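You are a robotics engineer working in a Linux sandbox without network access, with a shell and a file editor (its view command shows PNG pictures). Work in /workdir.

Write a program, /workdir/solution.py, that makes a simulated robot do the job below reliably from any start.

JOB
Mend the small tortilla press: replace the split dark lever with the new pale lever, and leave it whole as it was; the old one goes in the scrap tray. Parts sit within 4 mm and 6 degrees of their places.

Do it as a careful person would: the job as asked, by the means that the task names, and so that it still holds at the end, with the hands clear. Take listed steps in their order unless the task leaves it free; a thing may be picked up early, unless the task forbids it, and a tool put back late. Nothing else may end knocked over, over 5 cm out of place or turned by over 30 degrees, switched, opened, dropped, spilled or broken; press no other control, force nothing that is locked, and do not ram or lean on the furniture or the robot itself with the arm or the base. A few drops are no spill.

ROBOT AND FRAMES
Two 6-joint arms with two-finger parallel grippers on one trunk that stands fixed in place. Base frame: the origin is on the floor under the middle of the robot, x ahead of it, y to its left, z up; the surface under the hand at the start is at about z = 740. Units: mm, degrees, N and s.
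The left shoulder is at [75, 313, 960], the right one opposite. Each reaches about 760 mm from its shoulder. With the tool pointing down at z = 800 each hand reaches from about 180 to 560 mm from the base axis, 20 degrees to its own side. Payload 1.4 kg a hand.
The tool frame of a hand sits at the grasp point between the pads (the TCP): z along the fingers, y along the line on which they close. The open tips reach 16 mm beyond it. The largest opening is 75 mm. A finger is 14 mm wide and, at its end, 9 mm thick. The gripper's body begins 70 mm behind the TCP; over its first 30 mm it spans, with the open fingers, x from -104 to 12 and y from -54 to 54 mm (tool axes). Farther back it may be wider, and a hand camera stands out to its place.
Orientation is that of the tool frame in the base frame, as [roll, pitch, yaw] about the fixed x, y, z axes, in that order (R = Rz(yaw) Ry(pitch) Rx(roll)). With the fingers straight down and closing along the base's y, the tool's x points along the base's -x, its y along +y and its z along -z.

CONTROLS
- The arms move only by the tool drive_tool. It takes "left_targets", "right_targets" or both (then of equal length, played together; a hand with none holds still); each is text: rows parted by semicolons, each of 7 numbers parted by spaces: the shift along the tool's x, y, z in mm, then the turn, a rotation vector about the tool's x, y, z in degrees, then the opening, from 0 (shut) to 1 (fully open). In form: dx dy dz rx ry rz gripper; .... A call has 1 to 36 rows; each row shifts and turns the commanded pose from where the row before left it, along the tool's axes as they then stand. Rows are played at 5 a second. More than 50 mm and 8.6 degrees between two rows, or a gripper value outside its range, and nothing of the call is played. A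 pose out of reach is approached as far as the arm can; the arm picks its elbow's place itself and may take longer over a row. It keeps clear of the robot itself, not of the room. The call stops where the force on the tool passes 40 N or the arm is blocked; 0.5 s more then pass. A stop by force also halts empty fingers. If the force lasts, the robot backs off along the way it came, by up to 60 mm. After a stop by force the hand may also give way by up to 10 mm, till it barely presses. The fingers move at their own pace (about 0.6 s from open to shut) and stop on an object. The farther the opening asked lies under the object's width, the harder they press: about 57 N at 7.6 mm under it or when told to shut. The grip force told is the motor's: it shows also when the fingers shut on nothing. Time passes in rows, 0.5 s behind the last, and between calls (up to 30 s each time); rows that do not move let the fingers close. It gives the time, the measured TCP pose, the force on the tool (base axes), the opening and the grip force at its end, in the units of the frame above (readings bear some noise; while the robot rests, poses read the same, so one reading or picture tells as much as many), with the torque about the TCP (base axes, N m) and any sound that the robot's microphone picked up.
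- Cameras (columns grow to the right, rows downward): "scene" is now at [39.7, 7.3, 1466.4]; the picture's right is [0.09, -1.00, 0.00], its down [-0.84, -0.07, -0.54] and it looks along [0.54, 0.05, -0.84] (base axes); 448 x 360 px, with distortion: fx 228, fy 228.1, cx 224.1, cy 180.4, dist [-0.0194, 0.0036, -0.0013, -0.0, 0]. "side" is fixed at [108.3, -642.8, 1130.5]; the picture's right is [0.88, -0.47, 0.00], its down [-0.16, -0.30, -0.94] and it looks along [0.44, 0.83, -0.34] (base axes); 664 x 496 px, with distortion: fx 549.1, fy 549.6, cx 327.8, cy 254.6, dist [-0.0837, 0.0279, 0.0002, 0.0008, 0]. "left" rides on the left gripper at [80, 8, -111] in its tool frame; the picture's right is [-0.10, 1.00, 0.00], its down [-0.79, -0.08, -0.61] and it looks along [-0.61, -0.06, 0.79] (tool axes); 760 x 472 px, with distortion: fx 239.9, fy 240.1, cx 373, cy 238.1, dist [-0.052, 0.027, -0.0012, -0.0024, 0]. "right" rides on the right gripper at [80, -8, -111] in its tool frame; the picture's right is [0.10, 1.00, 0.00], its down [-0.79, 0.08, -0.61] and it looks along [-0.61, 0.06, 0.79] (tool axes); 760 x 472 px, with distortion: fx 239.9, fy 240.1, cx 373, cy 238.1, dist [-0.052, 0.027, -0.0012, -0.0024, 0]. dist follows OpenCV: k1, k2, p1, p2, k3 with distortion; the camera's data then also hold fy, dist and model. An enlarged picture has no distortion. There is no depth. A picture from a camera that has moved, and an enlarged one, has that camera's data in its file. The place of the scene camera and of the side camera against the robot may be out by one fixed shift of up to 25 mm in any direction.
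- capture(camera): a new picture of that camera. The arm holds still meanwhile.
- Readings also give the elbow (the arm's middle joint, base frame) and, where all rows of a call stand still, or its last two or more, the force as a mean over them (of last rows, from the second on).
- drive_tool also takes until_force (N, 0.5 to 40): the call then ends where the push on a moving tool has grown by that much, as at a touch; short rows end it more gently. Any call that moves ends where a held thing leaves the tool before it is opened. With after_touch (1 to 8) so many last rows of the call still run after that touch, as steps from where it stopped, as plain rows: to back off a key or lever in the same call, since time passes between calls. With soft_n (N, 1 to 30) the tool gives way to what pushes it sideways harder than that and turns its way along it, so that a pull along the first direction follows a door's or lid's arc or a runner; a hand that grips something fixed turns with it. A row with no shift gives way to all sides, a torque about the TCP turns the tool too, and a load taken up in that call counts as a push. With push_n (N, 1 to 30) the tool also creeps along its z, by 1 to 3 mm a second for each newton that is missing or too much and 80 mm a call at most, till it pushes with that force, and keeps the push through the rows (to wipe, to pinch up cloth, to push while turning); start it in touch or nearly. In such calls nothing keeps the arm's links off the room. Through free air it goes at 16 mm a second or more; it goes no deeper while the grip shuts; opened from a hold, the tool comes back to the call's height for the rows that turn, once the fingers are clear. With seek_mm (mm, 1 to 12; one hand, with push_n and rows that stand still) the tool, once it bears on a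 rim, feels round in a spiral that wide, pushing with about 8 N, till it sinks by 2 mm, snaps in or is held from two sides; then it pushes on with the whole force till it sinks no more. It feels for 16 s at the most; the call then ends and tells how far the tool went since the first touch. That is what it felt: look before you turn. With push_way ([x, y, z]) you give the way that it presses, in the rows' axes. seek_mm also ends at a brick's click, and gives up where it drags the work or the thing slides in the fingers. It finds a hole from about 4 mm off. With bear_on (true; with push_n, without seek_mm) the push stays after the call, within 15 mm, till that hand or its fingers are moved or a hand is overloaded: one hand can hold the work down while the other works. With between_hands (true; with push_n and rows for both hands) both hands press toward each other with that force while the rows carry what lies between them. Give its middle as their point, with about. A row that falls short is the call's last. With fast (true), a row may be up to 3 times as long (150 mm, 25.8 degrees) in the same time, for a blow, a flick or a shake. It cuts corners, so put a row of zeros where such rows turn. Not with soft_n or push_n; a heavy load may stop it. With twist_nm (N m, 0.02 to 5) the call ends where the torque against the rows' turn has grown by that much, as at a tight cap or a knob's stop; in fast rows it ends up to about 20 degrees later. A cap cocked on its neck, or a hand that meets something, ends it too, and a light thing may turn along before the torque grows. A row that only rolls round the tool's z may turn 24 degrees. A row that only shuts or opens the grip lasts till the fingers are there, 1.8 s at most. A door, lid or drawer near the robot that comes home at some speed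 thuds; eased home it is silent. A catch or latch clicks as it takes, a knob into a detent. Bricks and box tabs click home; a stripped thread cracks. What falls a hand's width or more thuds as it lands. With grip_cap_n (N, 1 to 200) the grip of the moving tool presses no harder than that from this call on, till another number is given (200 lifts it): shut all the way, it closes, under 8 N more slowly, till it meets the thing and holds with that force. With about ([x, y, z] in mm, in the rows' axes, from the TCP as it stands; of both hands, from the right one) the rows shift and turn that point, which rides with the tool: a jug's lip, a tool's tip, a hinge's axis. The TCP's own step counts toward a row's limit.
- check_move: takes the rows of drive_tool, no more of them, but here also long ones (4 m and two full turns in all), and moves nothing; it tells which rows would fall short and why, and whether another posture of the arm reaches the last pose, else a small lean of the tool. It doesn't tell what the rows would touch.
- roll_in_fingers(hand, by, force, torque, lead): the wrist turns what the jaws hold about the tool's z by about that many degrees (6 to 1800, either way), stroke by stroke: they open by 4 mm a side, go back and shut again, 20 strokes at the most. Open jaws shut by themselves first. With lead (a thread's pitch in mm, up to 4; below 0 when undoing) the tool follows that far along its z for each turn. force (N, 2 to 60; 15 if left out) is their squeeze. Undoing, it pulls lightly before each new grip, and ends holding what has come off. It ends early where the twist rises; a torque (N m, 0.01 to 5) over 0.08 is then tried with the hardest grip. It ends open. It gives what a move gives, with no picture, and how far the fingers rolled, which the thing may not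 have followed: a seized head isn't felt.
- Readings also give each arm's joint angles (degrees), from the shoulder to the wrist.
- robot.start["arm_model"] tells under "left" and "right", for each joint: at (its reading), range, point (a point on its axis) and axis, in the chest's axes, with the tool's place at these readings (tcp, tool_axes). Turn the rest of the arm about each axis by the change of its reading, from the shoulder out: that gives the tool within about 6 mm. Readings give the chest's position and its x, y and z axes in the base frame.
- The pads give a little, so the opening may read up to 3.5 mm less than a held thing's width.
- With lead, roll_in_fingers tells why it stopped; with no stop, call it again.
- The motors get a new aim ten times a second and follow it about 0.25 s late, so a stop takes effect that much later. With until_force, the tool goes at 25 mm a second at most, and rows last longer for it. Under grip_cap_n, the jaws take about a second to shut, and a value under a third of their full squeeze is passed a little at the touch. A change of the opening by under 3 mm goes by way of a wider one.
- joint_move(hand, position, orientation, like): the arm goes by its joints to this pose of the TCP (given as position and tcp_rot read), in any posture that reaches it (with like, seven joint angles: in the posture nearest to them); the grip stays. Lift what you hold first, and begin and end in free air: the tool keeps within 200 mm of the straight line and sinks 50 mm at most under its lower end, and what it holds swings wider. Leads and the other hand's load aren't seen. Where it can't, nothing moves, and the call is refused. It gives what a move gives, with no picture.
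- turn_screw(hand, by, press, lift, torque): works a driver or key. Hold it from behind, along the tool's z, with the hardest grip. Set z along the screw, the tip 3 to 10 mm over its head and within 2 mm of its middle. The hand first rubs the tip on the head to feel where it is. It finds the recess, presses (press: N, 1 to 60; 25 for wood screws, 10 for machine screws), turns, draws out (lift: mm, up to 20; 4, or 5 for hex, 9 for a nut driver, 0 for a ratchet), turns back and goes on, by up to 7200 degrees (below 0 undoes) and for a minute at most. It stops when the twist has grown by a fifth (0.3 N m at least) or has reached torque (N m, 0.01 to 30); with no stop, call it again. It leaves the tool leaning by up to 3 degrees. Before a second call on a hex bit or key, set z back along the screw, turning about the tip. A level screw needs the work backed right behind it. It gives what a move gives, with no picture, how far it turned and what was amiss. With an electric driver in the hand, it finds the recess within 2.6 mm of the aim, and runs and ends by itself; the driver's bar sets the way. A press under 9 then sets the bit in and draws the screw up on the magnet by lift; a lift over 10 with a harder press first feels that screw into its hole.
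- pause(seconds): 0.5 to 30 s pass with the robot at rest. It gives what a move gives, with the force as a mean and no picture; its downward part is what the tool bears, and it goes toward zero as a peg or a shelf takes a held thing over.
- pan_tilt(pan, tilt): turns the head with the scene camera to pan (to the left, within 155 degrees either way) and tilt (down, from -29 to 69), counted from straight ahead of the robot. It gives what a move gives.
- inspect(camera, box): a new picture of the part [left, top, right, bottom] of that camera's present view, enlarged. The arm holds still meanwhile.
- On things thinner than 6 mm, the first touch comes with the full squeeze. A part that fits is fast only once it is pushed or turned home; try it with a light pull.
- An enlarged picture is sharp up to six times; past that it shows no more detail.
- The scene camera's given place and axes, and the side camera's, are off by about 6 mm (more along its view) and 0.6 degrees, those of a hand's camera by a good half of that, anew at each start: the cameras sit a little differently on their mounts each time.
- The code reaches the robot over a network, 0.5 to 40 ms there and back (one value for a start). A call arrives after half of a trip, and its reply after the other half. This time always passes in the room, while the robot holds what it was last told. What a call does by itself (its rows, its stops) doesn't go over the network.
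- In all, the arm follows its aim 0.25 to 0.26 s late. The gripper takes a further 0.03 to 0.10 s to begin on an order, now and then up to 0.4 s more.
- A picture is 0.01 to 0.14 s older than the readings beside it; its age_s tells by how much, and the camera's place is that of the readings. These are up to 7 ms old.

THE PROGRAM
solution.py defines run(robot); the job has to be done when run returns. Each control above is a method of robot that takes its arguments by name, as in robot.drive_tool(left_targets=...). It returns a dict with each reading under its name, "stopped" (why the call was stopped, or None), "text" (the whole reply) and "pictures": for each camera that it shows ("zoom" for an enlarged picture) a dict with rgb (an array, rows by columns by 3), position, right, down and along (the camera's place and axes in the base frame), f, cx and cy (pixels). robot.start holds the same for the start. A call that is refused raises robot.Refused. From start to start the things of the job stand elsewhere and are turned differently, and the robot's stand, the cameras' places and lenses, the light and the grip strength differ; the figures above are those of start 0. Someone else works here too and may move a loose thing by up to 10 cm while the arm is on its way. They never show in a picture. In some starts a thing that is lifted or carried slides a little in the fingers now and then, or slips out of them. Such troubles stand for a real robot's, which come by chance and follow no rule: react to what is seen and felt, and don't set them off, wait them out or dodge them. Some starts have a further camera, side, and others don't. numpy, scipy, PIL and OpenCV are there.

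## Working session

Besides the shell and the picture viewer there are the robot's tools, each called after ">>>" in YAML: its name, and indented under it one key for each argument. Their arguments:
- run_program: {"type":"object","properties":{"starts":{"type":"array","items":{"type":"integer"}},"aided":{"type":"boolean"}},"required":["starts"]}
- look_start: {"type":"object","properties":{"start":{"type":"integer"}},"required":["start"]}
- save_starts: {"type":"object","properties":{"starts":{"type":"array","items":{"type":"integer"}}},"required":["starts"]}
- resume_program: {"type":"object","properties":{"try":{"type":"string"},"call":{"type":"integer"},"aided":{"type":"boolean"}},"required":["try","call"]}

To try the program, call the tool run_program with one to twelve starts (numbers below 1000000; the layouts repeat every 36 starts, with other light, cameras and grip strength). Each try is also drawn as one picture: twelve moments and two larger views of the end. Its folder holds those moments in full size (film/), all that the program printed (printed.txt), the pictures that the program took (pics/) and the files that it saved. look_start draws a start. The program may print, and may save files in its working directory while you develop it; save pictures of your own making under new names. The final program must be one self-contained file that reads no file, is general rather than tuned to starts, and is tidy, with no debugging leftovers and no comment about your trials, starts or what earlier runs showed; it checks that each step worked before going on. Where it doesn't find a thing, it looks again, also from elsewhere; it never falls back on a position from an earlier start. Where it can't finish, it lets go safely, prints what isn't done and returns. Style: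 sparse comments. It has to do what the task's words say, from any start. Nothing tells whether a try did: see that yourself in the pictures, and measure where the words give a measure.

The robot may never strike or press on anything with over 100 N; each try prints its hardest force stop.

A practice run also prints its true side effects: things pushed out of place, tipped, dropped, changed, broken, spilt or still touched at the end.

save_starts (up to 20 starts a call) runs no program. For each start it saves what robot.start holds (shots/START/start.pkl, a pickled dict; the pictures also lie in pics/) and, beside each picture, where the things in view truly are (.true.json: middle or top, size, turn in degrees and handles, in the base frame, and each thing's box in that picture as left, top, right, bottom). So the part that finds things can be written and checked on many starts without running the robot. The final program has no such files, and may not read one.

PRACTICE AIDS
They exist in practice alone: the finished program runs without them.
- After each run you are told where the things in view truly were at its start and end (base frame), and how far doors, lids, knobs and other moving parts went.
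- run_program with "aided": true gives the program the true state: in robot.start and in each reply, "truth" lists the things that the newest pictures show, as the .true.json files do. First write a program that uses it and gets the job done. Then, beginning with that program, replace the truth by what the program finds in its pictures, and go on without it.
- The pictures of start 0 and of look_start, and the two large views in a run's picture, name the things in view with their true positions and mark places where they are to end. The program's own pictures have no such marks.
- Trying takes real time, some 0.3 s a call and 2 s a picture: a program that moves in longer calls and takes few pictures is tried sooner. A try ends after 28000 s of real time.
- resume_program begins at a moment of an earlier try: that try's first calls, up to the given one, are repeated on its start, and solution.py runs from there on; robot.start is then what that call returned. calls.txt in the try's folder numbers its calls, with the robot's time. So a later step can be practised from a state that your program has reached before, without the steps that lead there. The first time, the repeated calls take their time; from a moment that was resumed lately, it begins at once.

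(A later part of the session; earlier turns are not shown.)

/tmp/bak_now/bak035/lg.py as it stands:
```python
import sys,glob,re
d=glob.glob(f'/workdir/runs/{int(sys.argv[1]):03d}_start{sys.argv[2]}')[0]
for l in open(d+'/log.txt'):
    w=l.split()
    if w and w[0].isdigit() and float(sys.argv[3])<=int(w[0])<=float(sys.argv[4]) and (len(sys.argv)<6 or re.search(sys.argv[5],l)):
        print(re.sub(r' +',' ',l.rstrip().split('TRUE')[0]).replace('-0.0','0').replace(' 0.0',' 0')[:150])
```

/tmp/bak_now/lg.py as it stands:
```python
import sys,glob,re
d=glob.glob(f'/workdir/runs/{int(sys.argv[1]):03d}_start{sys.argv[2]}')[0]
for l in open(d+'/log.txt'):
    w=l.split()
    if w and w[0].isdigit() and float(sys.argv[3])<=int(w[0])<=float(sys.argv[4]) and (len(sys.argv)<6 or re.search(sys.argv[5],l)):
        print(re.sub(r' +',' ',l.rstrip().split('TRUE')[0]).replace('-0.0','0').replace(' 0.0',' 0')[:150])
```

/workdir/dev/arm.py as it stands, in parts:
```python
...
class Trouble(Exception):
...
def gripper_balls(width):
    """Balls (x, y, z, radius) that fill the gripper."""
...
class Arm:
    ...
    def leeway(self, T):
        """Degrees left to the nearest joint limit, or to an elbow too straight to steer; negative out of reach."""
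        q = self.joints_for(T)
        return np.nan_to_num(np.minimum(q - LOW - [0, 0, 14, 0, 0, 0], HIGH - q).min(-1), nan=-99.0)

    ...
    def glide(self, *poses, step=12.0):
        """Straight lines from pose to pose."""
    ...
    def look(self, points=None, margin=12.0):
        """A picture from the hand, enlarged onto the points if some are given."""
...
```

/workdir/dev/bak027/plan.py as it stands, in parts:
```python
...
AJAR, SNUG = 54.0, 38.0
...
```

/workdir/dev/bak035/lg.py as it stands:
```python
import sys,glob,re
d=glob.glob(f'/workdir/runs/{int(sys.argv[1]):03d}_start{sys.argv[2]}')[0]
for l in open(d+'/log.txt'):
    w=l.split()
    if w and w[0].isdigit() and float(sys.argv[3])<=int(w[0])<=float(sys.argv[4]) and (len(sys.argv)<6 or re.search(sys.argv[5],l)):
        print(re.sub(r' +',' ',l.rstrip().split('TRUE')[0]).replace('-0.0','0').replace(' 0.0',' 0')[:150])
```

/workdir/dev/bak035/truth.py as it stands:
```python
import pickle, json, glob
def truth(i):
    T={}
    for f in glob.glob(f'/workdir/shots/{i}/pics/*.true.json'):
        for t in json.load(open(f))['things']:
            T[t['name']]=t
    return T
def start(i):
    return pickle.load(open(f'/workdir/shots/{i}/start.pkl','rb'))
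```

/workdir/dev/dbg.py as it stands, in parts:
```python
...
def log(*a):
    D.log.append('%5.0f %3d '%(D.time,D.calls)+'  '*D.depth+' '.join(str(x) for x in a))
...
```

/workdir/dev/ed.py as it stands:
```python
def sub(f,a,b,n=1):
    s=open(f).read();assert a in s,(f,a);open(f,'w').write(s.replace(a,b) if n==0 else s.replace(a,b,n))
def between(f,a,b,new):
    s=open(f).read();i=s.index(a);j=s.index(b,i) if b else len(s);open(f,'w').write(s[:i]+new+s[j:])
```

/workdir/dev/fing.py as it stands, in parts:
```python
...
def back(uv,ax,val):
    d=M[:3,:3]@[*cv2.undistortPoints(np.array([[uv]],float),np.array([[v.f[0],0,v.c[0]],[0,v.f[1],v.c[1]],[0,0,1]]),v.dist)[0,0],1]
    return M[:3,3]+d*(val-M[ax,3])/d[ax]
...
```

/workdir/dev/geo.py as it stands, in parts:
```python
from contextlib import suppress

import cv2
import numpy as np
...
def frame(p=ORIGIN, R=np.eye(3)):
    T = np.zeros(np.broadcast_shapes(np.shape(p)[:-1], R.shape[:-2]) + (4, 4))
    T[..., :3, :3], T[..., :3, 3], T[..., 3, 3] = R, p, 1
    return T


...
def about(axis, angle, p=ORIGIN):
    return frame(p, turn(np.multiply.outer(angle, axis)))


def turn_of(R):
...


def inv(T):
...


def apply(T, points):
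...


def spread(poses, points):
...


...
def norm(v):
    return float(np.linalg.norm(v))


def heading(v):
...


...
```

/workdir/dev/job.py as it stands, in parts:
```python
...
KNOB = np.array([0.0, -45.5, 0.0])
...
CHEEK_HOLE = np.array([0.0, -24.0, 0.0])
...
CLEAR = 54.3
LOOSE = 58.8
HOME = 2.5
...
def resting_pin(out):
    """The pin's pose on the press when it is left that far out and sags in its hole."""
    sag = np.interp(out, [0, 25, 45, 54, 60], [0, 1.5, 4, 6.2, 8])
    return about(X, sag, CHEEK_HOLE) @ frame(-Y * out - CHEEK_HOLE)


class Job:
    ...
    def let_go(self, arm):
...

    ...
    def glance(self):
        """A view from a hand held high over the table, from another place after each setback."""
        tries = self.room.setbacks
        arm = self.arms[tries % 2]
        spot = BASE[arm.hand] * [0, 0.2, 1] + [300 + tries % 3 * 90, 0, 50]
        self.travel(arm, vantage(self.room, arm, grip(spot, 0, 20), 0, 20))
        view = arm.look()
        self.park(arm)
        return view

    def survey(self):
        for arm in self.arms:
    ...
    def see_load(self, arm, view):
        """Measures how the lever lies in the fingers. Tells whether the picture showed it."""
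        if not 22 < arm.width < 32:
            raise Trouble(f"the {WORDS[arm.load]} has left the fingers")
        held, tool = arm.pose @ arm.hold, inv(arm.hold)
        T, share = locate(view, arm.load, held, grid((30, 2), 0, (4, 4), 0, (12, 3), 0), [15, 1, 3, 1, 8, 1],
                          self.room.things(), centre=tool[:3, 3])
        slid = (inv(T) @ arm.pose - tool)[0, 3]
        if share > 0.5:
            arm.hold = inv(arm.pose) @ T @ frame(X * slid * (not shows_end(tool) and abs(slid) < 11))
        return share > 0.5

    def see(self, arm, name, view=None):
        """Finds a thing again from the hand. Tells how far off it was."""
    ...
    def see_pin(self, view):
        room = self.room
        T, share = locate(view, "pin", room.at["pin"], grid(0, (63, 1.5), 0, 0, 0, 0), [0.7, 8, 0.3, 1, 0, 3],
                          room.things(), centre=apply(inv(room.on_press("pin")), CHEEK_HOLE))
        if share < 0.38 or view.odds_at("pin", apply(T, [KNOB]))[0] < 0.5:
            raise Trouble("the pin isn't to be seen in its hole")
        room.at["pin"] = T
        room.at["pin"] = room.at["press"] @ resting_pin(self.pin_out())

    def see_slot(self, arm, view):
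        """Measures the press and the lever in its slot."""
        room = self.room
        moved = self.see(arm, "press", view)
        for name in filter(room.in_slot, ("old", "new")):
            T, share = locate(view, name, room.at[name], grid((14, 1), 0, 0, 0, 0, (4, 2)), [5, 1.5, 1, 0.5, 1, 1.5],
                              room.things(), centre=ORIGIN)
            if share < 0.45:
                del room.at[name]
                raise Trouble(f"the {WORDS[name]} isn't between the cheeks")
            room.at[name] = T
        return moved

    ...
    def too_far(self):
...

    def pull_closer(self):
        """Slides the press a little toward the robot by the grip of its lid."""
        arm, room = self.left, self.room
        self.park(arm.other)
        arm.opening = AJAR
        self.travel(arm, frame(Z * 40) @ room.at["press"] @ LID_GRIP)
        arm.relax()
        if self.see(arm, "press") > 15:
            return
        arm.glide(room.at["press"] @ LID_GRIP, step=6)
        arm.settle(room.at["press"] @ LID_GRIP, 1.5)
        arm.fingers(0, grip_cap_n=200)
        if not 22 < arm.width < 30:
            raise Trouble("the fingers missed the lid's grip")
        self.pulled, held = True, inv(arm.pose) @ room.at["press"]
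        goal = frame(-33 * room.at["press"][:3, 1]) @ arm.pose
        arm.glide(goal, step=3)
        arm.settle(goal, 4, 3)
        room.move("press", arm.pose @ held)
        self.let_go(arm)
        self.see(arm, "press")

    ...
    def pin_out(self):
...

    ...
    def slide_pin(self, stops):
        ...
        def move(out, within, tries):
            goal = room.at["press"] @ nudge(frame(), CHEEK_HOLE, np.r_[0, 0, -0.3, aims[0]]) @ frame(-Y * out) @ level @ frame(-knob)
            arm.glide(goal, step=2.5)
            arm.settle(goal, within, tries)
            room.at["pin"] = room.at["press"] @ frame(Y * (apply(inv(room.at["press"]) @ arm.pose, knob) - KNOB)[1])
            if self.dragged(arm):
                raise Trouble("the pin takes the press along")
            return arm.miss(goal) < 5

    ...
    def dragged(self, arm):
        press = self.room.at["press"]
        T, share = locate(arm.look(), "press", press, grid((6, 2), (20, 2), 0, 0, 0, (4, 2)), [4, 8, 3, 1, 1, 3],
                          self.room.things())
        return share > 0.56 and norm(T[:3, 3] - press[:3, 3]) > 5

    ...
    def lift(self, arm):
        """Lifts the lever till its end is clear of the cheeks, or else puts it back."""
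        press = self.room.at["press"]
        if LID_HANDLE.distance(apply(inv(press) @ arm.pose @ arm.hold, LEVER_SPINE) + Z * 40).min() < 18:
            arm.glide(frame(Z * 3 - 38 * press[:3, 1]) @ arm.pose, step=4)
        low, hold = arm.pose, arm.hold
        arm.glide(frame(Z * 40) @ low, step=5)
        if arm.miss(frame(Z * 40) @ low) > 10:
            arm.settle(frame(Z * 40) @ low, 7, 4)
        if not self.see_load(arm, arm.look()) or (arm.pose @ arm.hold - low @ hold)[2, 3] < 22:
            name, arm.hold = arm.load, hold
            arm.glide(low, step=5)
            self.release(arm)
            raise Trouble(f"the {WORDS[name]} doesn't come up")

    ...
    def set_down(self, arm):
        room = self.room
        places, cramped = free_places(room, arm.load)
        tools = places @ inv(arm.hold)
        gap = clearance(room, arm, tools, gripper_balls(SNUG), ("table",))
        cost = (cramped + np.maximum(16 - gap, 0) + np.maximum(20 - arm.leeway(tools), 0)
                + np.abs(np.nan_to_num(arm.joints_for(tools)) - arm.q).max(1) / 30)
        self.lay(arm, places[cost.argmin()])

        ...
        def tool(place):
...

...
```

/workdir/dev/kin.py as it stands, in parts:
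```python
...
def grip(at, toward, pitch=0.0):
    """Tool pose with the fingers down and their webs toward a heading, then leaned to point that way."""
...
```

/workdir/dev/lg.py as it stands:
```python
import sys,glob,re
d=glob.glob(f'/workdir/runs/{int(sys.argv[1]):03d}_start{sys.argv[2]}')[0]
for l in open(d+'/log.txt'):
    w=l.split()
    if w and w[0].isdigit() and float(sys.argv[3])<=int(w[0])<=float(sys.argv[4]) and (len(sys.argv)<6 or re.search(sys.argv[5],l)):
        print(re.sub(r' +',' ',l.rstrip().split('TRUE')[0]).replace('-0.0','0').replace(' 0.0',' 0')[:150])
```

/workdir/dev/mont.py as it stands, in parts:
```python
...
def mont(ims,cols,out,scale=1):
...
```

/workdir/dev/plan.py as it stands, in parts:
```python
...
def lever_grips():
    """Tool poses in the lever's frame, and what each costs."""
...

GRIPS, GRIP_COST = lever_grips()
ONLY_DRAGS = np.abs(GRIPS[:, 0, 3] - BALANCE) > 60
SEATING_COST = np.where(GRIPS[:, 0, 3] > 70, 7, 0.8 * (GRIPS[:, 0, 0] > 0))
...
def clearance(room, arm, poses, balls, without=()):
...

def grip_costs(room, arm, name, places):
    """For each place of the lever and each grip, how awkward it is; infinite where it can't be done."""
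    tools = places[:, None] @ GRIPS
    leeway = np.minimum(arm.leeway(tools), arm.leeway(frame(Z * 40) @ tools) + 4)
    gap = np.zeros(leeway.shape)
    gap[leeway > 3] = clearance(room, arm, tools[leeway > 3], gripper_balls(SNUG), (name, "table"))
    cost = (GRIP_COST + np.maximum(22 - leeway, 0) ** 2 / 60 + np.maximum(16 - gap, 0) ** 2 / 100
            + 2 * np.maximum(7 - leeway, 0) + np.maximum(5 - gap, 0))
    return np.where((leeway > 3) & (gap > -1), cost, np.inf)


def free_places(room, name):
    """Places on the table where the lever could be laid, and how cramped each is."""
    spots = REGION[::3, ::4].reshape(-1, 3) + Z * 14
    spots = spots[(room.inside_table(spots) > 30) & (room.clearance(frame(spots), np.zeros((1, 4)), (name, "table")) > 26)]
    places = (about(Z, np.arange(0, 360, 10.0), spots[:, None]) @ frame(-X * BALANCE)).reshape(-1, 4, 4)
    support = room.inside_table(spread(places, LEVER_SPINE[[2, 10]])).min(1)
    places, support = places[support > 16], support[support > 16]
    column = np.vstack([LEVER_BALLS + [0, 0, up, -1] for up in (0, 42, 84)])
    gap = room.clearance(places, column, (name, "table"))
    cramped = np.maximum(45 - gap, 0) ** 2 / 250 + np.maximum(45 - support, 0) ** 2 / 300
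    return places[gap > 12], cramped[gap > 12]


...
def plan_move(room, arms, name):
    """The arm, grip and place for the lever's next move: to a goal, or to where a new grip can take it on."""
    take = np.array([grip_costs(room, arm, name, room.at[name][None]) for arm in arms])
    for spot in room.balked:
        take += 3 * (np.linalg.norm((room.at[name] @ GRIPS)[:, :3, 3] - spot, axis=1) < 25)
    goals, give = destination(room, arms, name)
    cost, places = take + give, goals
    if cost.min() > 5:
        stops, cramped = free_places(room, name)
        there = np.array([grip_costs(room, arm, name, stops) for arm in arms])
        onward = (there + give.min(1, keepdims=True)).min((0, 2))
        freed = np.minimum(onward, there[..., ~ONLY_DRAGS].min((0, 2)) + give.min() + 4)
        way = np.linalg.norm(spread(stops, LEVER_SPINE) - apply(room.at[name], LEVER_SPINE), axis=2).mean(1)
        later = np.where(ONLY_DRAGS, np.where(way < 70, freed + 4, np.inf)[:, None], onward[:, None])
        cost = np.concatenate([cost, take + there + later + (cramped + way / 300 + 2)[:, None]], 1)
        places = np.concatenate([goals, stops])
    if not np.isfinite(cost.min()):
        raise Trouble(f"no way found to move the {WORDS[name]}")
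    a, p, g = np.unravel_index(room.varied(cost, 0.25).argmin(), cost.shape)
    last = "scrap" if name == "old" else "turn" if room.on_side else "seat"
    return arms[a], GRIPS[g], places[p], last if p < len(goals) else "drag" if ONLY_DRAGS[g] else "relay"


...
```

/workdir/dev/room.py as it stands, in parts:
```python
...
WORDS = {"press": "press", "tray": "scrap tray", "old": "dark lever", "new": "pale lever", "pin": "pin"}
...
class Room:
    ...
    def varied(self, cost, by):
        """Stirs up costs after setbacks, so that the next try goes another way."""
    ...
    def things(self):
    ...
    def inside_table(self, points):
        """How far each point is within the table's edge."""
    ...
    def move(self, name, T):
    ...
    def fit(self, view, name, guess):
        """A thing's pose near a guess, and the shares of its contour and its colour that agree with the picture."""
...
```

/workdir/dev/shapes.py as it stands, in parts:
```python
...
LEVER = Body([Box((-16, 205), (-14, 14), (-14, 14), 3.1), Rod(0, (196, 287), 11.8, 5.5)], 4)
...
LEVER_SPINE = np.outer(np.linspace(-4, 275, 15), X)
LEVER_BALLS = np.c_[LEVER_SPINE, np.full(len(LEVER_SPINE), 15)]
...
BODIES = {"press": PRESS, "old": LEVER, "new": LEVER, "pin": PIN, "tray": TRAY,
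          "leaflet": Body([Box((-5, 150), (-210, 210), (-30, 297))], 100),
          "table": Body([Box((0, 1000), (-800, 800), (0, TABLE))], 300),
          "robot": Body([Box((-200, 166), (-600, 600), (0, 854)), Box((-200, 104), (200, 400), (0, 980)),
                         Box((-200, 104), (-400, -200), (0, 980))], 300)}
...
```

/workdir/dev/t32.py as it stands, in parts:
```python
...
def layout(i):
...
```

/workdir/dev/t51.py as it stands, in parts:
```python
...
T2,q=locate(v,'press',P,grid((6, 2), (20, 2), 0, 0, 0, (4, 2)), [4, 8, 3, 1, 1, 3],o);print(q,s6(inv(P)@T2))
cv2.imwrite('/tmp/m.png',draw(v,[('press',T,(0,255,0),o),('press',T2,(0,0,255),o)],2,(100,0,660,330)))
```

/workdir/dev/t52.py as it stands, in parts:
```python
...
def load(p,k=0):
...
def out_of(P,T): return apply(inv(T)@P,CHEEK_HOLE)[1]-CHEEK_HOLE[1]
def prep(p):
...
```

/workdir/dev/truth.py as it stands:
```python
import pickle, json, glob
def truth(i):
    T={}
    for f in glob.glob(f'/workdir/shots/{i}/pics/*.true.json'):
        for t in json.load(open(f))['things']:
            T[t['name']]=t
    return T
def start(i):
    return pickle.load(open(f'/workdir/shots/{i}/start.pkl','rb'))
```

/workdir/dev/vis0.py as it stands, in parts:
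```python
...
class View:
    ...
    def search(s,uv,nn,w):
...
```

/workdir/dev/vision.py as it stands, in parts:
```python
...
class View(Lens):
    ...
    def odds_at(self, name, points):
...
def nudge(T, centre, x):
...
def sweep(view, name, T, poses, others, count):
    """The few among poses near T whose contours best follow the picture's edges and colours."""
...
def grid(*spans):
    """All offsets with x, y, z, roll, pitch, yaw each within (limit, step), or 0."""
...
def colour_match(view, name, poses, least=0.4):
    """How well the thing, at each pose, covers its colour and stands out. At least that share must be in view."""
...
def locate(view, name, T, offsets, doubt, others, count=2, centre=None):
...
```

```bash
cd /workdir/dev; python3 lg.py 47 215 400 1400 '!!|fork|slide_pin|pin q|fingers 0' | head -60; cat > t53.py <<'E'
from t52 import *
def one(p):
    v,o,P,tr=prep(p)
    T0=P@resting_pin(out_of(P,o['pin']));c=apply(inv(inv(P)@T0),CHEEK_HOLE)
    T,q=locate(v,'pin',T0,grid(0,0,0,(9,1.5),0,(4,2))+[0,0,0,7.5,0,0],[0.5,0.5,0.5,4,0,2],o,2,centre=c);r=turn_of(inv(P)@T)
    return [-tr[1],tr[2],out_of(P,T),r[0],r[2],q,v.odds_at('pin',apply(T,[KNOB]))[0]]
if __name__=='__main__':
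    ps=[]
    for l in sorted(glob.glob('/workdir/runs/04[5-7]_start*/log.txt')):
        ps+=[l[:-7]+'d%03d.pkl'%int(n) for n in re.findall(r'grasp_knob\n[^#\n]*#(\d+) press q',open(l).read())]
    ps=[p for p in ps if pickle.load(open(p,'rb'))['truth'].get('red-knobbed pivot pin')]
    R=np.array(Pool(2).map(one,ps))
    np.set_printoptions(precision=2)
    for p,r in zip(ps,R):
        if r[0]>45: print(p[14:],r)
    print(np.percentile(R[R[:,0]<45],[0,50,100],axis=0))
E
python3 t53.py
```

```text
 401 218 fingers 0 27.4 52.5
 417 231 #40 pin q0.82 c0.44 d -1.0 0.2 -0.1 0.1 0 -1.5
 417 231 fork out 58.4 new 0 
 417 231 slide_pin [np.float64(58.35903274486999), 42, 30, 20, 12]
 442 245 fingers 0 0.1 0
 450 251 fingers 0 0 25.5
 459 257 fingers 0 0.2 40.3
 461 258 !! grasp_knob Trouble("the fingers missed the pin's knob")
 491 269 #48 pin q0.57 c0.33 d -1.2 5.7 0 0 0 -1.8
 491 269 !! see_pin Trouble("the pin isn't to be seen in its hole")
 519 279 #51 pin q0.55 c0.33 d -0.9 5.4 0 0 0 -1.4
 519 279 !! see_pin Trouble("the pin isn't to be seen in its hole")
 543 287 #54 pin q0.59 c0.33 d -0.9 5.1 0 0 0 -1.4
 543 287 !! see_pin Trouble("the pin isn't to be seen in its hole")
 571 297 #57 pin q0.55 c0.33 d -1.2 5.7 0 0 0 -1.8
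 571 297 fork out 52.7 new -0.1 
 571 298 #58 pin q0.55 c0.32 d -1.2 0.8 0 0.1 0 -2.1
 571 298 fork out 51.9 new -0.1 
 571 298 slide_pin [np.float64(51.882610718983415), 42, 30, 20, 12]
 605 319 fingers 0 0.1 19.4
 617 328 fingers 0 0 22.5
 627 334 fingers 0 0 23.1
 628 335 !! grasp_knob Trouble("the fingers missed the pin's knob")
 658 347 #66 pin q0.56 c0.30 d -0.9 0.4 0 0 0 -1.6
 658 347 !! see_pin Trouble("the pin isn't to be seen in its hole")
 684 355 #69 pin q0.52 c0.33 d -1.1 -0.1 0 0.1 0 -2.0
 684 355 !! see_pin Trouble("the pin isn't to be seen in its hole")
 714 366 #72 pin q0.54 c0.33 d -0.9 0.3 0 0 0 -1.7
 714 366 fork out 51.6 new -0.2 
 714 366 slide_pin [np.float64(51.61222137541287), 42, 30, 20, 12]
 733 375 fingers 0 0.1 34.1
 744 382 fingers 0 0 20.7
 753 388 fingers 0 0.2 22.7
 754 389 !! grasp_knob Trouble("the fingers missed the pin's knob")
 784 400 #79 pin q0.54 c0.32 d -0.9 -0.4 0 0 0 -1.6
 784 400 !! see_pin Trouble("the pin isn't to be seen in its hole")
 810 408 #82 pin q0.55 c0.33 d -0.3 0.7 0 0 0 -0.7
 810 408 fork out 50.9 new 0 
 810 408 slide_pin [np.float64(50.90487602999413), 42, 30, 20, 12]
 830 418 fingers 0 0 32.1
 839 424 fingers 0 0 24.4
 848 430 fingers 0 0.1 33.0
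 849 431 !! grasp_knob Trouble("the fingers missed the pin's knob")
 878 442 #89 pin q0.54 c0.31 d -0.9 -0.6 0 0 0 -1.7
 878 442 !! see_pin Trouble("the pin isn't to be seen in its hole")
045_start182/d030.pkl [54.43 -4.   55.59  6.29  0.4   0.85  0.98]
045_start183/d029.pkl [56.68 -4.   57.6   7.    0.42  0.78  0.95]
045_start189/d037.pkl [56.63 -4.   56.11  6.38  0.33  0.9   0.83]
046_start192/d028.pkl [57.43 -5.   57.02  7.62  0.51  0.86  0.97]
046_start193/d046.pkl [54.4  -4.   56.39  6.4   0.33  0.73  0.39]
046_start194/d026.pkl [56.38 -4.   56.22  7.41  0.22  0.87  1.  ]
046_start195/d029.pkl [55.05 -4.   56.12  6.06  0.16  0.88  0.98]
046_start196/d032.pkl [56.86 -5.   57.01  7.7   0.32  0.85  0.95]
046_start196/d045.pkl [57.86 -5.   57.35  8.57  0.7   0.87  0.83]
046_start197/d046.pkl [55.95 -4.   56.89  6.81  0.3   0.77  1.  ]
046_start198/d036.pkl [56.65 -5.   56.52  7.54  0.02  0.81  0.38]
046_start199/d029.pkl [58.36 -5.   58.04  7.48  0.31  0.9   0.45]
046_start200/d030.pkl [55.36 -4.   57.28  6.82  0.45  0.8   1.  ]
046_start201/d044.pkl [55.23 -4.   56.43  6.9   0.22  0.8   0.61]
046_start202/d031.pkl [56.77 -4.   57.31  7.43  0.7   0.81  0.94]
046_start203/d025.pkl [56.37 -4.   56.49  7.14  0.27  0.81  0.87]
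047_start205/d026.pkl [56.46 -4.   56.45  6.65 -0.08  0.84  0.86]
047_start206/d029.pkl [56.59 -5.   57.51  8.77  0.4   0.8   0.97]
047_start207/d029.pkl [54.28 -3.   56.25  5.5   0.22  0.86  0.92]
047_start208/d031.pkl [55.24 -3.   55.78  4.82  0.25  0.8   0.97]
047_start209/d034.pkl [55.9  -4.   55.89  6.76  0.09  0.82  0.94]
047_start210/d025.pkl [56.07 -4.   56.93  5.69  0.01  0.87  0.85]
047_start211/d031.pkl [56.08 -4.   56.83  6.44 -0.15  0.81  0.77]
047_start212/d026.pkl [54.62 -3.   56.31  5.64  0.2   0.86  0.93]
047_start213/d032.pkl [54.71 -4.   55.85  6.15  0.19  0.84  1.  ]
047_start215/d014.pkl [54.28 -3.   52.49  6.39  0.37  0.88  1.  ]
047_start215/d041.pkl [60.35 -8.   58.38 14.29  0.63  0.78  0.14]
047_start215/d059.pkl [ 60.35 -15.    51.94  24.21   1.36   0.48   1.  ]
047_start215/d073.pkl [ 60.35 -15.    51.62  22.98   1.14   0.32   1.  ]
047_start215/d083.pkl [ 60.35 -15.    50.92  22.25   0.77   0.36   1.  ]
[[-1.34  0.   -0.28 -1.2  -0.47  0.76  0.37]
 [ 0.94  0.    1.24  0.53 -0.04  0.91  0.98]
 [15.28  0.   14.66  2.54  0.43  0.98  1.  ]]
```

```bash
cd /workdir/dev; mkdir -p bak047; cp geo.py kin.py shapes.py vision.py arm.py room.py plan.py job.py dbg.py bak047/; cat > t54.py <<'E'
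from t52 import *
OUT,SAG=[0,25,45,54,58.5,60,62],[0,1.5,4,6.2,8,14,26]
def rp(out): return about(X,np.interp(out,OUT,SAG),CHEEK_HOLE)@frame(-Y*out-CHEEK_HOLE)
def one(p):
    v,o,P,tr=prep(p)
    T0=P@rp(out_of(P,o['pin']))
    poses=np.array([T0]+[P@rp(x) for x in np.arange(59.5,62.1,0.5)])
    T=sweep(v,'pin',T0,poses,o,1)[0]
    return [-tr[1],tr[2],out_of(P,T0),out_of(P,T),turn_of(inv(P)@T)[0],colour_match(v,'pin',poses).argmax()]
def top(p):
    v,o,P,tr=prep(p)
    T0=P@rp(out_of(P,o['pin']));c=apply(inv(inv(P)@T0),CHEEK_HOLE)
    T,q=locate(v,'pin',T0,grid(0,(63,1.5),0,0,0,0),[0.7,8,0.3,1,0,3],o,2,centre=c)
    return [-tr[1],out_of(P,T),q,v.odds_at('pin',apply(T,[KNOB]))[0],v.odds_at('pin',apply(T,KNOB+grid((7,7),(7,7),0,0,0,0)[:,:3])).mean()]
if __name__=='__main__':
    ps=[];ts=[]
    for l in sorted(glob.glob('/workdir/runs/04[5-7]_start*/log.txt')):
        ps+=[l[:-7]+'d%03d.pkl'%int(n) for n in re.findall(r'grasp_knob\n[^#\n]*#(\d+) press q',open(l).read())]
        if '047' in l: ts+=[l[:-7]+'d%03d.pkl'%int(n) for n in re.findall(r'#(\d+) pin q',open(l).read())]
    ps=[p for p in ps if out_of(*[pickle.load(open(p,'rb'))['at'][k] for k in('press','pin')])>45]
    R=np.array(Pool(2).map(one,ps))
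    np.set_printoptions(precision=2)
    for p,r in zip(ps,R):
        if r[0]>59 or abs(r[2]-r[3])>0.1 or r[5]: print(p[14:],r)
    R=np.array(Pool(2).map(top,ts))
    print(np.percentile(R[R[:,0]<59.5],[0,5,50],axis=0));print(R[R[:,0]>=59.5])
E
python3 t54.py
```

```text
045_start182/d030.pkl [54.43 -4.   55.6  55.6   6.84  1.  ]
045_start183/d029.pkl [56.68 -4.   57.59 57.59  7.64  1.  ]
046_start192/d028.pkl [57.43 -5.   57.01 57.01  7.4   1.  ]
046_start196/d032.pkl [56.86 -5.   57.02 57.02  7.41  1.  ]
046_start196/d045.pkl [57.86 -5.   57.35 57.35  7.54  1.  ]
046_start197/d046.pkl [55.95 -4.   56.91 56.91  7.36  1.  ]
046_start199/d029.pkl [58.36 -5.   58.03 58.03  7.81  1.  ]
046_start200/d030.pkl [55.36 -4.   57.27 57.27  7.51  1.  ]
046_start202/d031.pkl [56.77 -4.   57.3  57.3   7.52  1.  ]
046_start203/d025.pkl [56.37 -4.   56.49 56.49  7.2   1.  ]
047_start205/d026.pkl [56.46 -4.   56.46 56.46  7.18  1.  ]
047_start206/d029.pkl [56.59 -5.   57.5  57.5   7.6   1.  ]
047_start215/d014.pkl [54.28 -3.   52.47 52.47  5.83  1.  ]
047_start215/d041.pkl [60.35 -8.   58.36 60.   14.    1.  ]
047_start215/d059.pkl [ 60.35 -15.    51.88  61.5   23.     4.  ]
047_start215/d073.pkl [ 60.35 -15.    51.61  61.5   23.     4.  ]
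047_start215/d083.pkl [ 60.35 -15.    50.9   61.5   23.     4.  ]
[[-2.04 -0.72  0.55  0.97  0.77]
 [-0.82 -0.21  0.6   0.98  0.89]
 [54.59 55.2   0.77  1.    1.  ]]
[[60.35 58.73  0.83  0.99  0.98]
 [60.35 52.9   0.57  0.29  0.7 ]
 [60.35 53.19  0.55  0.04  0.65]
 [60.35 53.46  0.59  0.03  0.66]
 [60.35 52.92  0.55  0.49  0.71]
 [60.35 51.88  0.55  0.58  0.72]
 [60.35 51.53  0.56  0.34  0.7 ]
 [60.35 52.05  0.52  0.05  0.67]
 [60.35 51.61  0.54  0.51  0.7 ]
 [60.35 51.98  0.54  0.12  0.67]
 [60.35 50.9   0.55  0.76  0.74]
 [60.35 51.52  0.54  0.16  0.68]]
```

```bash
cd /workdir/dev; cat > t55.py <<'E'
from t52 import *
def one(p):
    d=pickle.load(open(p,'rb'));k=int(d['tc'][0] is None)
    v,d=load(p,k);o=d['others'];T0=d['T'];name=d['name']
    c=apply(inv(T0)@v.pose,[0,5,137.])*[1,0,1]
    res=[]
    for off,doubt in ((grid((30,2),0,(4,4),0,(12,3),0),[15,1,3,1,8,1]),(grid((30,2),0,(12,4),0,(12,3),0)-[0,0,8,0,0,0],[15,1,4,1,8,1])):
        T,q=locate(v,name,T0,off,doubt,o,2,centre=c)
        res+=[*(apply(inv(T0)@T,c)-c)[[0,2]],turn_of(inv(T0)@T)[1],q]
    return res
if __name__=='__main__':
    ps=[]
    for l in sorted(glob.glob('/workdir/runs/04[5-7]_start*/log.txt')):
        ps+=[l[:-7]+'d%03d.pkl'%int(n) for n in re.findall(r'#(\d+) (?:old|new) q[^\n]*\n[^\n]* hold ',open(l).read())]
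    R=np.array(Pool(2).map(one,ps));print(len(ps))
    np.set_printoptions(precision=2)
    for p,r in zip(ps,R):
        if np.abs(r[:3]-r[4:7]).max()>1.5 or r[5]<-5: print(p[14:],r)
    print(np.percentile(np.abs(R[:,:4]-R[:,4:]),[50,90,99],axis=0))
E
time python3 t55.py
```

```text
290
045_start182/d020.pkl [15.76 -3.06  2.    0.75  3.54  0.41 -0.16  0.71]
045_start182/d025.pkl [ 0.2  -0.39  0.55  0.86 -0.45  1.38 -0.9   0.86]
046_start192/d023.pkl [ 2.5   0.29  0.2   0.97 -8.12 -2.02 -1.24  0.88]
046_start200/d020.pkl [-3.76 -0.65  0.36  0.86 -7.87 -0.37  0.11  0.87]
046_start200/d027.pkl [ 1.61  0.53  0.47  0.98 -2.13 -0.05 -0.08  0.97]
046_start201/d023.pkl [ -9.36  -4.18  -8.17   0.54  -1.04 -22.09   4.83   0.94]
046_start201/d040.pkl [-0.14  0.09  0.01  0.86  5.89 -3.08  2.21  0.69]
047_start214/d024.pkl [ -6.43  -4.   -12.62   0.54  -1.36 -18.09   0.4    0.78]
047_start214/d025.pkl [ -0.1    0.22  -0.17   0.52   2.2  -16.62  12.44   0.91]
047_start214/d026.pkl [  0.1   -0.22  -0.03   0.54   2.32 -16.57  12.5    0.93]
047_start214/d027.pkl [ -2.26  -3.98  -9.55   0.64   2.34 -15.91   3.17   0.94]
047_start215/d022.pkl [-1.72 -5.72 -0.32  0.89 -1.77 -5.87 -0.29  0.9 ]
047_start215/d034.pkl [-0.   -0.    0.01  0.97 -1.14  2.89 -1.74  0.77]
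047_start215/d035.pkl [-0.01  0.02  0.01  0.96 -1.14  2.89 -1.73  0.78]
047_start215/d036.pkl [-0.01  0.03  0.01  0.96 -1.11  2.77 -1.84  0.76]
[[ 0.01  0.02  0.    0.  ]
 [ 0.31  0.21  0.06  0.01]
 [ 6.28 14.33 12.62  0.31]]
real	1m43.639s
user	3m6.367s
sys	0m12.870s
```

```bash
cd /workdir/dev; cat > /tmp/ed1.py <<'E'
import sys; sys.path.insert(0,'/workdir/dev')
from ed import *
sub('job.py','LOOSE = 58.8','LOOSE = 57.9')
sub('job.py','np.interp(out, [0, 25, 45, 54, 60], [0, 1.5, 4, 6.2, 8])','np.interp(out, [0, 25, 45, 54, 58.5, 60, 62], [0, 1.5, 4, 6.2, 8, 14, 26])')
sub('job.py','''        held, tool = arm.pose @ arm.hold, inv(arm.hold)
        T, share = locate(view, arm.load, held, grid((30, 2), 0, (4, 4), 0, (12, 3), 0), [15, 1, 3, 1, 8, 1],
                          self.room.things(), centre=tool[:3, 3])
''','''        tool, fits = inv(arm.hold), []
        for sunk in (0, 15):
            fits.append(locate(view, arm.load, arm.pose @ arm.hold @ frame(-Z * sunk), grid((30, 2), 0, (4, 4), 0, (12, 3), 0),
                               [15, 1, 3, 1, 8, 1], self.room.things(), centre=tool[:3, 3]))
            T, share = max(fits, key=lambda fit: fit[1])
            if share > 0.72:
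                break
''')
sub('job.py','''        if share < 0.38 or view.odds_at("pin", apply(T, [KNOB]))[0] < 0.5:''','''        if share < 0.38 or view.odds_at("pin", apply(T, KNOB + grid((7, 7), (7, 7), 0, 0, 0, 0)[:, :3])).mean() < 0.45:''')
sub('job.py','''    def see_slot(self, arm, view):''','''    def see_knob(self, view):
        """A pin at the very end of its hole hangs low, which shows only from the front."""
        room = self.room
        if self.pin_out() > 45:
            poses = np.array([room.at["pin"], *(room.at["press"] @ resting_pin(out) for out in np.arange(59.5, 62.1, 0.5))])
            room.at["pin"] = sweep(view, "pin", poses[0], poses, room.things(), 1)[0]

    def see_slot(self, arm, view):''')
sub('job.py','''        if self.see(arm, "press") > 15:
            raise Trouble("the press was moved")
''','''        view = arm.look()
        if self.see(arm, "press", view) > 15:
            raise Trouble("the press was moved")
        self.see_knob(view)
''')
sub('job.py','''            room.at["pin"] = room.at["press"] @ frame(Y * (apply(inv(room.at["press"]) @ arm.pose, knob) - KNOB)[1])
''','''            room.at["pin"] = room.at["press"] @ resting_pin((KNOB - apply(inv(room.at["press"]) @ arm.pose, knob))[1])
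''')
sub('job.py','''        room.at["pin"] = room.at["press"] @ resting_pin(self.pin_out())
        self.let_go(arm)
''','''        self.let_go(arm)
''')
sub('job.py','return share > 0.56 and norm(T[:3, 3] - press[:3, 3]) > 5','return share > 0.7 and norm(T[:3, 3] - press[:3, 3]) > 5')
sub('job.py','''        """Lifts the lever till its end is clear of the cheeks, or else puts it back."""''','''        """Lifts the lever till its end is clear of the cheeks. One that stays behind or sinks in the fingers is put back."""''')
sub('job.py','''        if not self.see_load(arm, arm.look()) or (arm.pose @ arm.hold - low @ hold)[2, 3] < 22:
            name, arm.hold = arm.load, hold
            arm.glide(low, step=5)
''','''        seen = self.see_load(arm, arm.look())
        sunk = max((inv(arm.hold) - inv(hold))[2, 3], 0)
        if not seen or sunk > 10 or (arm.pose @ arm.hold - low @ hold)[2, 3] < 22:
            name, arm.hold = arm.load, hold @ frame(-Z * sunk)
            arm.glide(frame(Z * sunk) @ low, step=5)
''')
sub('job.py','''        cost = (cramped + np.maximum(16 - gap, 0) + np.maximum(20 - arm.leeway(tools), 0)
''','''        cost = (cramped + np.maximum(16 - gap, 0) + np.maximum(20 - arm.leeway(tools), 0) + tools[:, 0, 3] / 30
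''')
E
python3 /tmp/ed1.py; grep -n "resting_pin" job.py; cat e12.py e13.py e14.py; cat t32.py | head -30
```

```text
17:def resting_pin(out):
150:        room.at["pin"] = room.at["press"] @ resting_pin(self.pin_out())
156:            poses = np.array([room.at["pin"], *(room.at["press"] @ resting_pin(out) for out in np.arange(59.5, 62.1, 0.5))])
267:            room.at["pin"] = room.at["press"] @ resting_pin((KNOB - apply(inv(room.at["press"]) @ arm.pose, knob))[1])
from dbg import *
_send2=Arm.send
D.plan=None
def _send3(self,aims,hold=0,**o):
    if D.plan is None:
        g=np.random.default_rng(int(abs(self.robot.start['left_ft_force'][0]*1e3+self.robot.start['right_position'][1]*1e2+self.lens['f']*1e4))+SEED)
        D.plan=[int(g.choice([1,1,2,3])),int(g.integers(7,30))];D.carry=0;D.rows=0;D.was=None
    if self.load and D.was is not self: D.carry+=1;D.rows=0;D.was=self
    if not self.load and D.was is self: D.was=None
    if self.load and D.plan[0] and D.carry>=D.plan[0] and len(aims)>3:
        k=D.plan[1]-D.rows
        if k<len(aims)-1:
            k=max(k,0);D.plan[0]=0;rows=[]
            for i,q in enumerate(aims[:k+3]):
                T=tool_at(self.hand,np.clip(q,LOW,HIGH));whole=inv(self.aim)@T
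                for left in range(int(max(norm(whole[:3,3])/45,norm(turn_of(whole))/8))+1,0,-1):
                    step=inv(self.aim)@T;r=np.round(np.r_[step[:3,3],turn_of(step)]/left,3)
                    self.aim=self.aim@frame(r[:3],turn(r[3:]));rows.append((*r,0.5*(i>=k)))
            for i in range(0,len(rows),36): self.note(self.robot.drive_tool(**{self.hand+'_targets':';'.join(' '.join('%.3f'%v for v in r) for r in rows[i:i+36])}))
            self.opening=37.5
            print('DROP',self.load,D.carry,k+D.rows,self.pose[:3,3].round());log('DROP',self.load,self.pose[:3,3])
            raise Trouble('drop')
        D.rows+=len(aims)
    return _send2(self,aims,hold,**o)
Arm.send=_send3
SEED=0
from dbg import *
# forced: head misses the lever once (glance), and a drop just above the tray
_hunt2=Room.hunt
def _h(self,view,name,*a):
    if view.pose[2,3]>1300 and name in ('new','tray') and D.__dict__.get('miss'+name,0)<1 and (name=='new' or D.time>60):
        setattr(D,'miss'+name,1);raise Trouble('forced miss')
    return _hunt2(self,view,name,*a)
Room.hunt=_h
_lay=Job.lay
def _l(self,arm,place):
    if arm.load=='old' and not D.__dict__.get('dropped') and norm((inv(self.room.at['tray'])@place@frame(LEVER.middle))[:2,3])<20:
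        D.dropped=1
        self.travel(arm, frame(Z * 60+Y*10) @ place @ inv(arm.hold))
        print('DROP over tray');arm.fingers(45);raise Trouble('drop')
    return _lay(self,arm,place)
Job.lay=_l
from dbg import *
# forced: the pale lever is first rolled onto its side, then the job goes on from a new survey
_ml=Job.move_lever
def _m(self,name):
    if name=='new' and not D.__dict__.get('rolled'):
        self.room.on_side=True
        try: _ml(self,name)
        finally:
            if not self.room.on_side: D.rolled=1
        if D.__dict__.get('rolled'): print('ROLLED t%d'%D.time);raise Trouble('rolled')
    else: _ml(self,name)
Job.move_lever=_m
from rv import *
import glob,re,os
from truth import start
class Fake:
    def __init__(s,st): s.start=st
    def pan_tilt(s,**k): pass
def layout(i):
    f=f'/tmp/lay{i}.pkl'
    d=sorted(glob.glob(f'/workdir/runs/02[3-7]_start{i}'))[-1];run=int(d.split('/')[-1][:3])
    j=Job(Fake(start(i)));m=j.room
    if not os.path.exists(f):
        v,dd=load(run,1,i);m.find_table(v);m.look=lambda *a:v;m.survey(None);pickle.dump((m.at,m.top),open(f,'wb'))
    m.at,m.top=pickle.load(open(f,'rb'))
    b=[np.array(re.findall(r'-?\d+\.\d*',l.split('bias')[1]),float) for l in open(d+'/log.txt') if ' bias ' in l]
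    for a,x in zip((j.right,j.left),b):
        a.bias[3:]=x[:3];a.shift=x[3:]
        a.q=a.joints_for(grip((330,BASE[a.hand][1]*.3,900),0,12));a.origin=(a.pose-tool_at(a.hand,a.q))[:3,3]
    m.at['robot']=frame(np.mean([a.origin for a in j.arms],0))
    return j
if __name__=='__main__':
  import sys
  for i in list(map(int,sys.argv[1:])) or [i for i in range(36) if i!=30]:
    j=layout(i);m=j.room;o=f'{i} x{m.at["press"][0,3]:.0f} c{seating_costs(m,j.left,"old").min():.1f}'
    if j.too_far(): m.move('press',frame(-26*m.at['press'][:3,1])@m.at['press']);o+=f' pull c{seating_costs(m,j.left,"old").min():.1f}'
    m.at['pin']=m.at['press']@resting_pin(56)
    m.on_side=bool(os.environ.get('SIDE'))
    for name in ('old','new'):
        for k in range(4):
            try: a,g,pl,fin=plan_move(m,j.arms,name)[:4]
            except Trouble as e: o+=' X';break
```

```bash
cd /workdir/dev; cat > /tmp/ed2.py <<'E'
import sys; sys.path.insert(0,'/workdir/dev')
from ed import *
sub('plan.py','''GRIPS, GRIP_COST = lever_grips()
''','''def lever_shoves():
    """Where the shut fingers begin and end a shove, and where it leaves the lever, all in the lever's frame."""
    shoves = []
    for far in (40, 75):
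        pushes = [(X * x, X * way, frame(X * way * far)) for x, way in ((-16, 1), (287, -1))]
        pushes += [((x, -13 * way, 0), Y * way, about(Z, np.degrees(way * far / (x - end)), X * end) @ frame(-X * end))
                   for x, end in ((0, 287), (45, 287), (225, -16), (272, -16)) for way in (-1, 1)]
        for (point, way, place), (_, _, up, _, pitch, toward) in product(pushes, grid(0, 0, (5, 5), 0, (20, 20), (150, 30))):
            start = grip(point - 16 * way + Z * (up + 4), toward, pitch + 20) @ frame(-Z * 11)
            if LEVER.gap(start, gripper_balls(0)) > 3:
                shoves.append((start, frame(way * (far + 7)) @ start, place))
    return np.array(shoves)


GRIPS, GRIP_COST = lever_grips()
SHOVES = lever_shoves()
''')
between('plan.py','def grip_costs','def free_places','''def tightness(room, arm, name, tools, width):
    """How awkward it is to come down to each tool pose at the lever; infinite where it can't be done."""
    leeway = np.minimum(arm.leeway(tools), arm.leeway(frame(Z * 40) @ tools) + 4)
    gap = np.zeros(leeway.shape)
    gap[leeway > 3] = clearance(room, arm, tools[leeway > 3], gripper_balls(width), (name, "table"))
    cost = (np.maximum(22 - leeway, 0) ** 2 / 60 + np.maximum(16 - gap, 0) ** 2 / 100
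            + 2 * np.maximum(7 - leeway, 0) + np.maximum(5 - gap, 0))
    return np.where((leeway > 3) & (gap > -1), cost, np.inf)


def grip_costs(room, arm, name, places):
    return GRIP_COST + tightness(room, arm, name, places[:, None] @ GRIPS, SNUG)


def shove_costs(room, arms, name):
    """For each arm and shove, how awkward it is together with the grip that it opens up."""
    starts, ends, places = np.moveaxis(room.at[name] @ SHOVES, 1, 0)
    places, which = np.unique(places, axis=0, return_inverse=True)
    jammed = min(room.clearance(room.at[name], LEVER_BALLS, (name, "table")), 0) - 4
    free = ((room.clearance(places, LEVER_BALLS, (name, "table")) > jammed)
            & (room.inside_table(spread(places, LEVER_SPINE[[4, 8]])).min(1) > 30))
    after = np.min([grip_costs(room, arm, name, places) + 4 * ONLY_DRAGS for arm in arms], (0, 2))
    path = np.array([frame(Z * 30) @ starts, starts, (starts + ends) / 2, ends])
    effort = np.array([tightness(room, arm, name, path, 0).max(0) for arm in arms])
    return effort + np.where(free, after, np.inf)[which.ravel()] + 4


''')
sub('plan.py','''    if not np.isfinite(cost.min()):
        raise Trouble''','''    easiest_grip = np.where(np.isfinite(cost), take, np.inf).min()
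    if easiest_grip > 8:
        shoves = room.varied(shove_costs(room, arms, name), 0.25)
        if shoves.min() < easiest_grip:
            a, s = np.unravel_index(shoves.argmin(), shoves.shape)
            return arms[a], SHOVES[s, 0], SHOVES[s, 1], "shove"
    if not np.isfinite(easiest_grip):
        raise Trouble''')
sub('geo.py','from contextlib import suppress\n','from contextlib import suppress\nfrom itertools import product\n')
E
python3 /tmp/ed2.py; cat > t56.py <<'E'
from t32 import *
import sys,time
from multiprocessing import Pool
def one(i):
    j=layout(i);m=j.room
    if j.too_far(): m.move('press',frame(-26*m.at['press'][:3,1])@m.at['press'])
    m.at['pin']=m.at['press']@resting_pin(56)
    g=np.random.default_rng(i);out=[];new0=m.at['new']
    for k in range(int(sys.argv[1])):
        name=('old','new')[k%2]
        m.at['new']=new0;m.at['old']=m.at['tray']@frame(Z*18)@frame(-LEVER.middle)
        if name=='old':
            P,c=free_places(m,'old');base=P[np.argmin(c+P[:,0,3]/100+g.random(len(c))*3)]
        else: base=new0
        for _ in range(200):
            a=g.uniform(0,6.28);r=g.uniform(40,100)
            T=frame((r*np.cos(a),r*np.sin(a),0))@nudge(base,LEVER.middle,np.r_[0,0,0,0,0,g.uniform(-15,15)])
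            if m.clearance(T,LEVER_BALLS,(name,'table'))>-1 and m.inside_table(apply(T,LEVER_SPINE[[3,9]])).min()>15: break
        else: continue
        m.at[name]=T;s=''
        for n in range(5):
            try: a,h,pl,kind=plan_move(m,j.arms,name)
            except Trouble: s+='X';break
            s+={'shove':'S','drag':'D','relay':'r'}.get(kind,'.')
            if kind=='shove':
                w=np.abs(SHOVES[:,0]-h).sum((1,2))+np.abs(SHOVES[:,1]-pl).sum((1,2));m.at[name]=m.at[name]@SHOVES[w.argmin(),2]
            elif kind in('drag','relay'): m.at[name]=pl
            else: break
        out.append((i,name,s,T))
    return out
if __name__=='__main__':
    print(len(SHOVES));t=time.time()
    R=sum(Pool(2).map(one,[i for i in range(36) if i!=30]),[]);pickle.dump(R,open('/tmp/sh.pkl','wb'))
    from collections import Counter
    print(Counter((r[1],r[2]) for r in R),time.time()-t)
    for r in R:
        if 'X' in r[2] or 'S' in r[2] or '.' not in r[2]: print(r[0],r[1],r[2],apply(r[3],LEVER.middle).round(),round(heading(r[3][:,0])))
E
python3 t48.py 47 204 24 2>&1 | tail -5; timeout 550 python3 t56.py 6
```

```text
old left 265.87662560850936 0 40 [456.9 353.2 754.   -0.   -0.  -95. ] -> [265.9 -56.5  17.4 -36.4 136.   13.3] shove gape 38.0 gap -6.685097820979483
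new right 120.0 180 17 [661.3 -85.5 754.    0.    0.  170.6] -> [584.2 -41.  754.    0.    0.  170. ] relay gape 54.0 gap 43.01145373208927
no way found to move the dark lever
new left 62.0 180 24 [584.2 -41.  754.    0.    0.  170. ] -> [ 574.6  306.5  838.    -0.    -0.  -101.8] seat gape 54.0 gap 55.14482579440141
1650
Counter({('new', '.'): 51, ('old', '.'): 49, ('new', 'r.'): 48, ('old', 'r.'): 32, ('old', 'D.'): 11, ('old', 'Sr.'): 3, ('old', 'X'): 3, ('new', 'S.'): 3, ('old', 'DDDDD'): 3, ('old', 'Dr.'): 2, ('old', 'S.'): 2, ('new', 'X'): 1, ('new', 'Sr.'): 1, ('new', 'D.'): 1}) 273.3734142780304
4 old Sr. [352. 132. 754.] -92
5 old X [749. 125. 754.] -53
6 new S. [460. -51. 754.] -2
7 new X [ 392. -227.  754.] 0
12 old Sr. [572.  79. 754.] 80
12 old X [606. 143. 754.] -83
14 new S. [ 391. -229.  754.] 1
17 old DDDDD [389. 340. 754.] 10
17 old DDDDD [581. 244. 754.] -58
17 old DDDDD [631. 193. 754.] -56
24 old S. [420. 214. 754.] 86
25 old S. [422. 125. 754.] -54
26 old Sr. [304. 223. 754.] 37
28 new S. [ 494. -222.  754.] 2
28 old X [666.  43. 754.] -75
32 new Sr. [ 357. -189.  754.] 1
```

```bash
cd /workdir/dev; cat > t57.py <<'E'
from t32 import *
import sys
R=pickle.load(open('/tmp/sh.pkl','rb'));ims=[]
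def px(p): p=np.atleast_2d(p);return np.c_[(420-p[:,1])*.5,(820-p[:,0])*.5].astype(np.int32)
def drawb(im,name,T,c):
    for s in BODIES[name].shapes:
        q=np.array([[x,y,z] for x in(s.lo[0],s.hi[0]) for y in(s.lo[1],s.hi[1]) for z in (s.lo[2],s.hi[2])])
        cv2.polylines(im,[cv2.convexHull(px(apply(T,q)))],True,c,1)
for i,name,s,T in R:
    if not re.search(sys.argv[1],s): continue
    j=layout(i);m=j.room
    if j.too_far(): m.move('press',frame(-26*m.at['press'][:3,1])@m.at['press'])
    m.at['pin']=m.at['press']@resting_pin(56);m.at['old']=m.at['tray']@frame(Z*18)@frame(-LEVER.middle);m.at[name]=T
    im=np.full((350,430,3),255,np.uint8);cv2.polylines(im,[px(m.top)],True,(0,200,200),1)
    for k in m.at:
        if k in WORDS or k=='leaflet': drawb(im,k,m.at[k],(0,0,255) if k==name else (90,90,90))
    s=''
    for n in range(4):
        try: a,h,pl,kind=plan_move(m,j.arms,name)
        except Trouble: s+=' X';break
        s+=' '+kind+a.hand[0]+'%.0f'%h[0,3]
        if kind=='shove':
            w=np.abs(SHOVES[:,0]-h).sum((1,2))+np.abs(SHOVES[:,1]-pl).sum((1,2));m.at[name]=m.at[name]@SHOVES[w.argmin(),2]
        elif kind in('drag','relay'): m.at[name]=pl
        else: break
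        drawb(im,name,m.at[name],(255,100+50*n,0))
    cv2.putText(im,f'{i} {s}',(4,340),0,0.5,(0,0,0));ims.append(im)
mont(ims[:12],3,'/tmp/m.png',1.0)
E
python3 t57.py 'X|DD'
```

```text
(no output)
```

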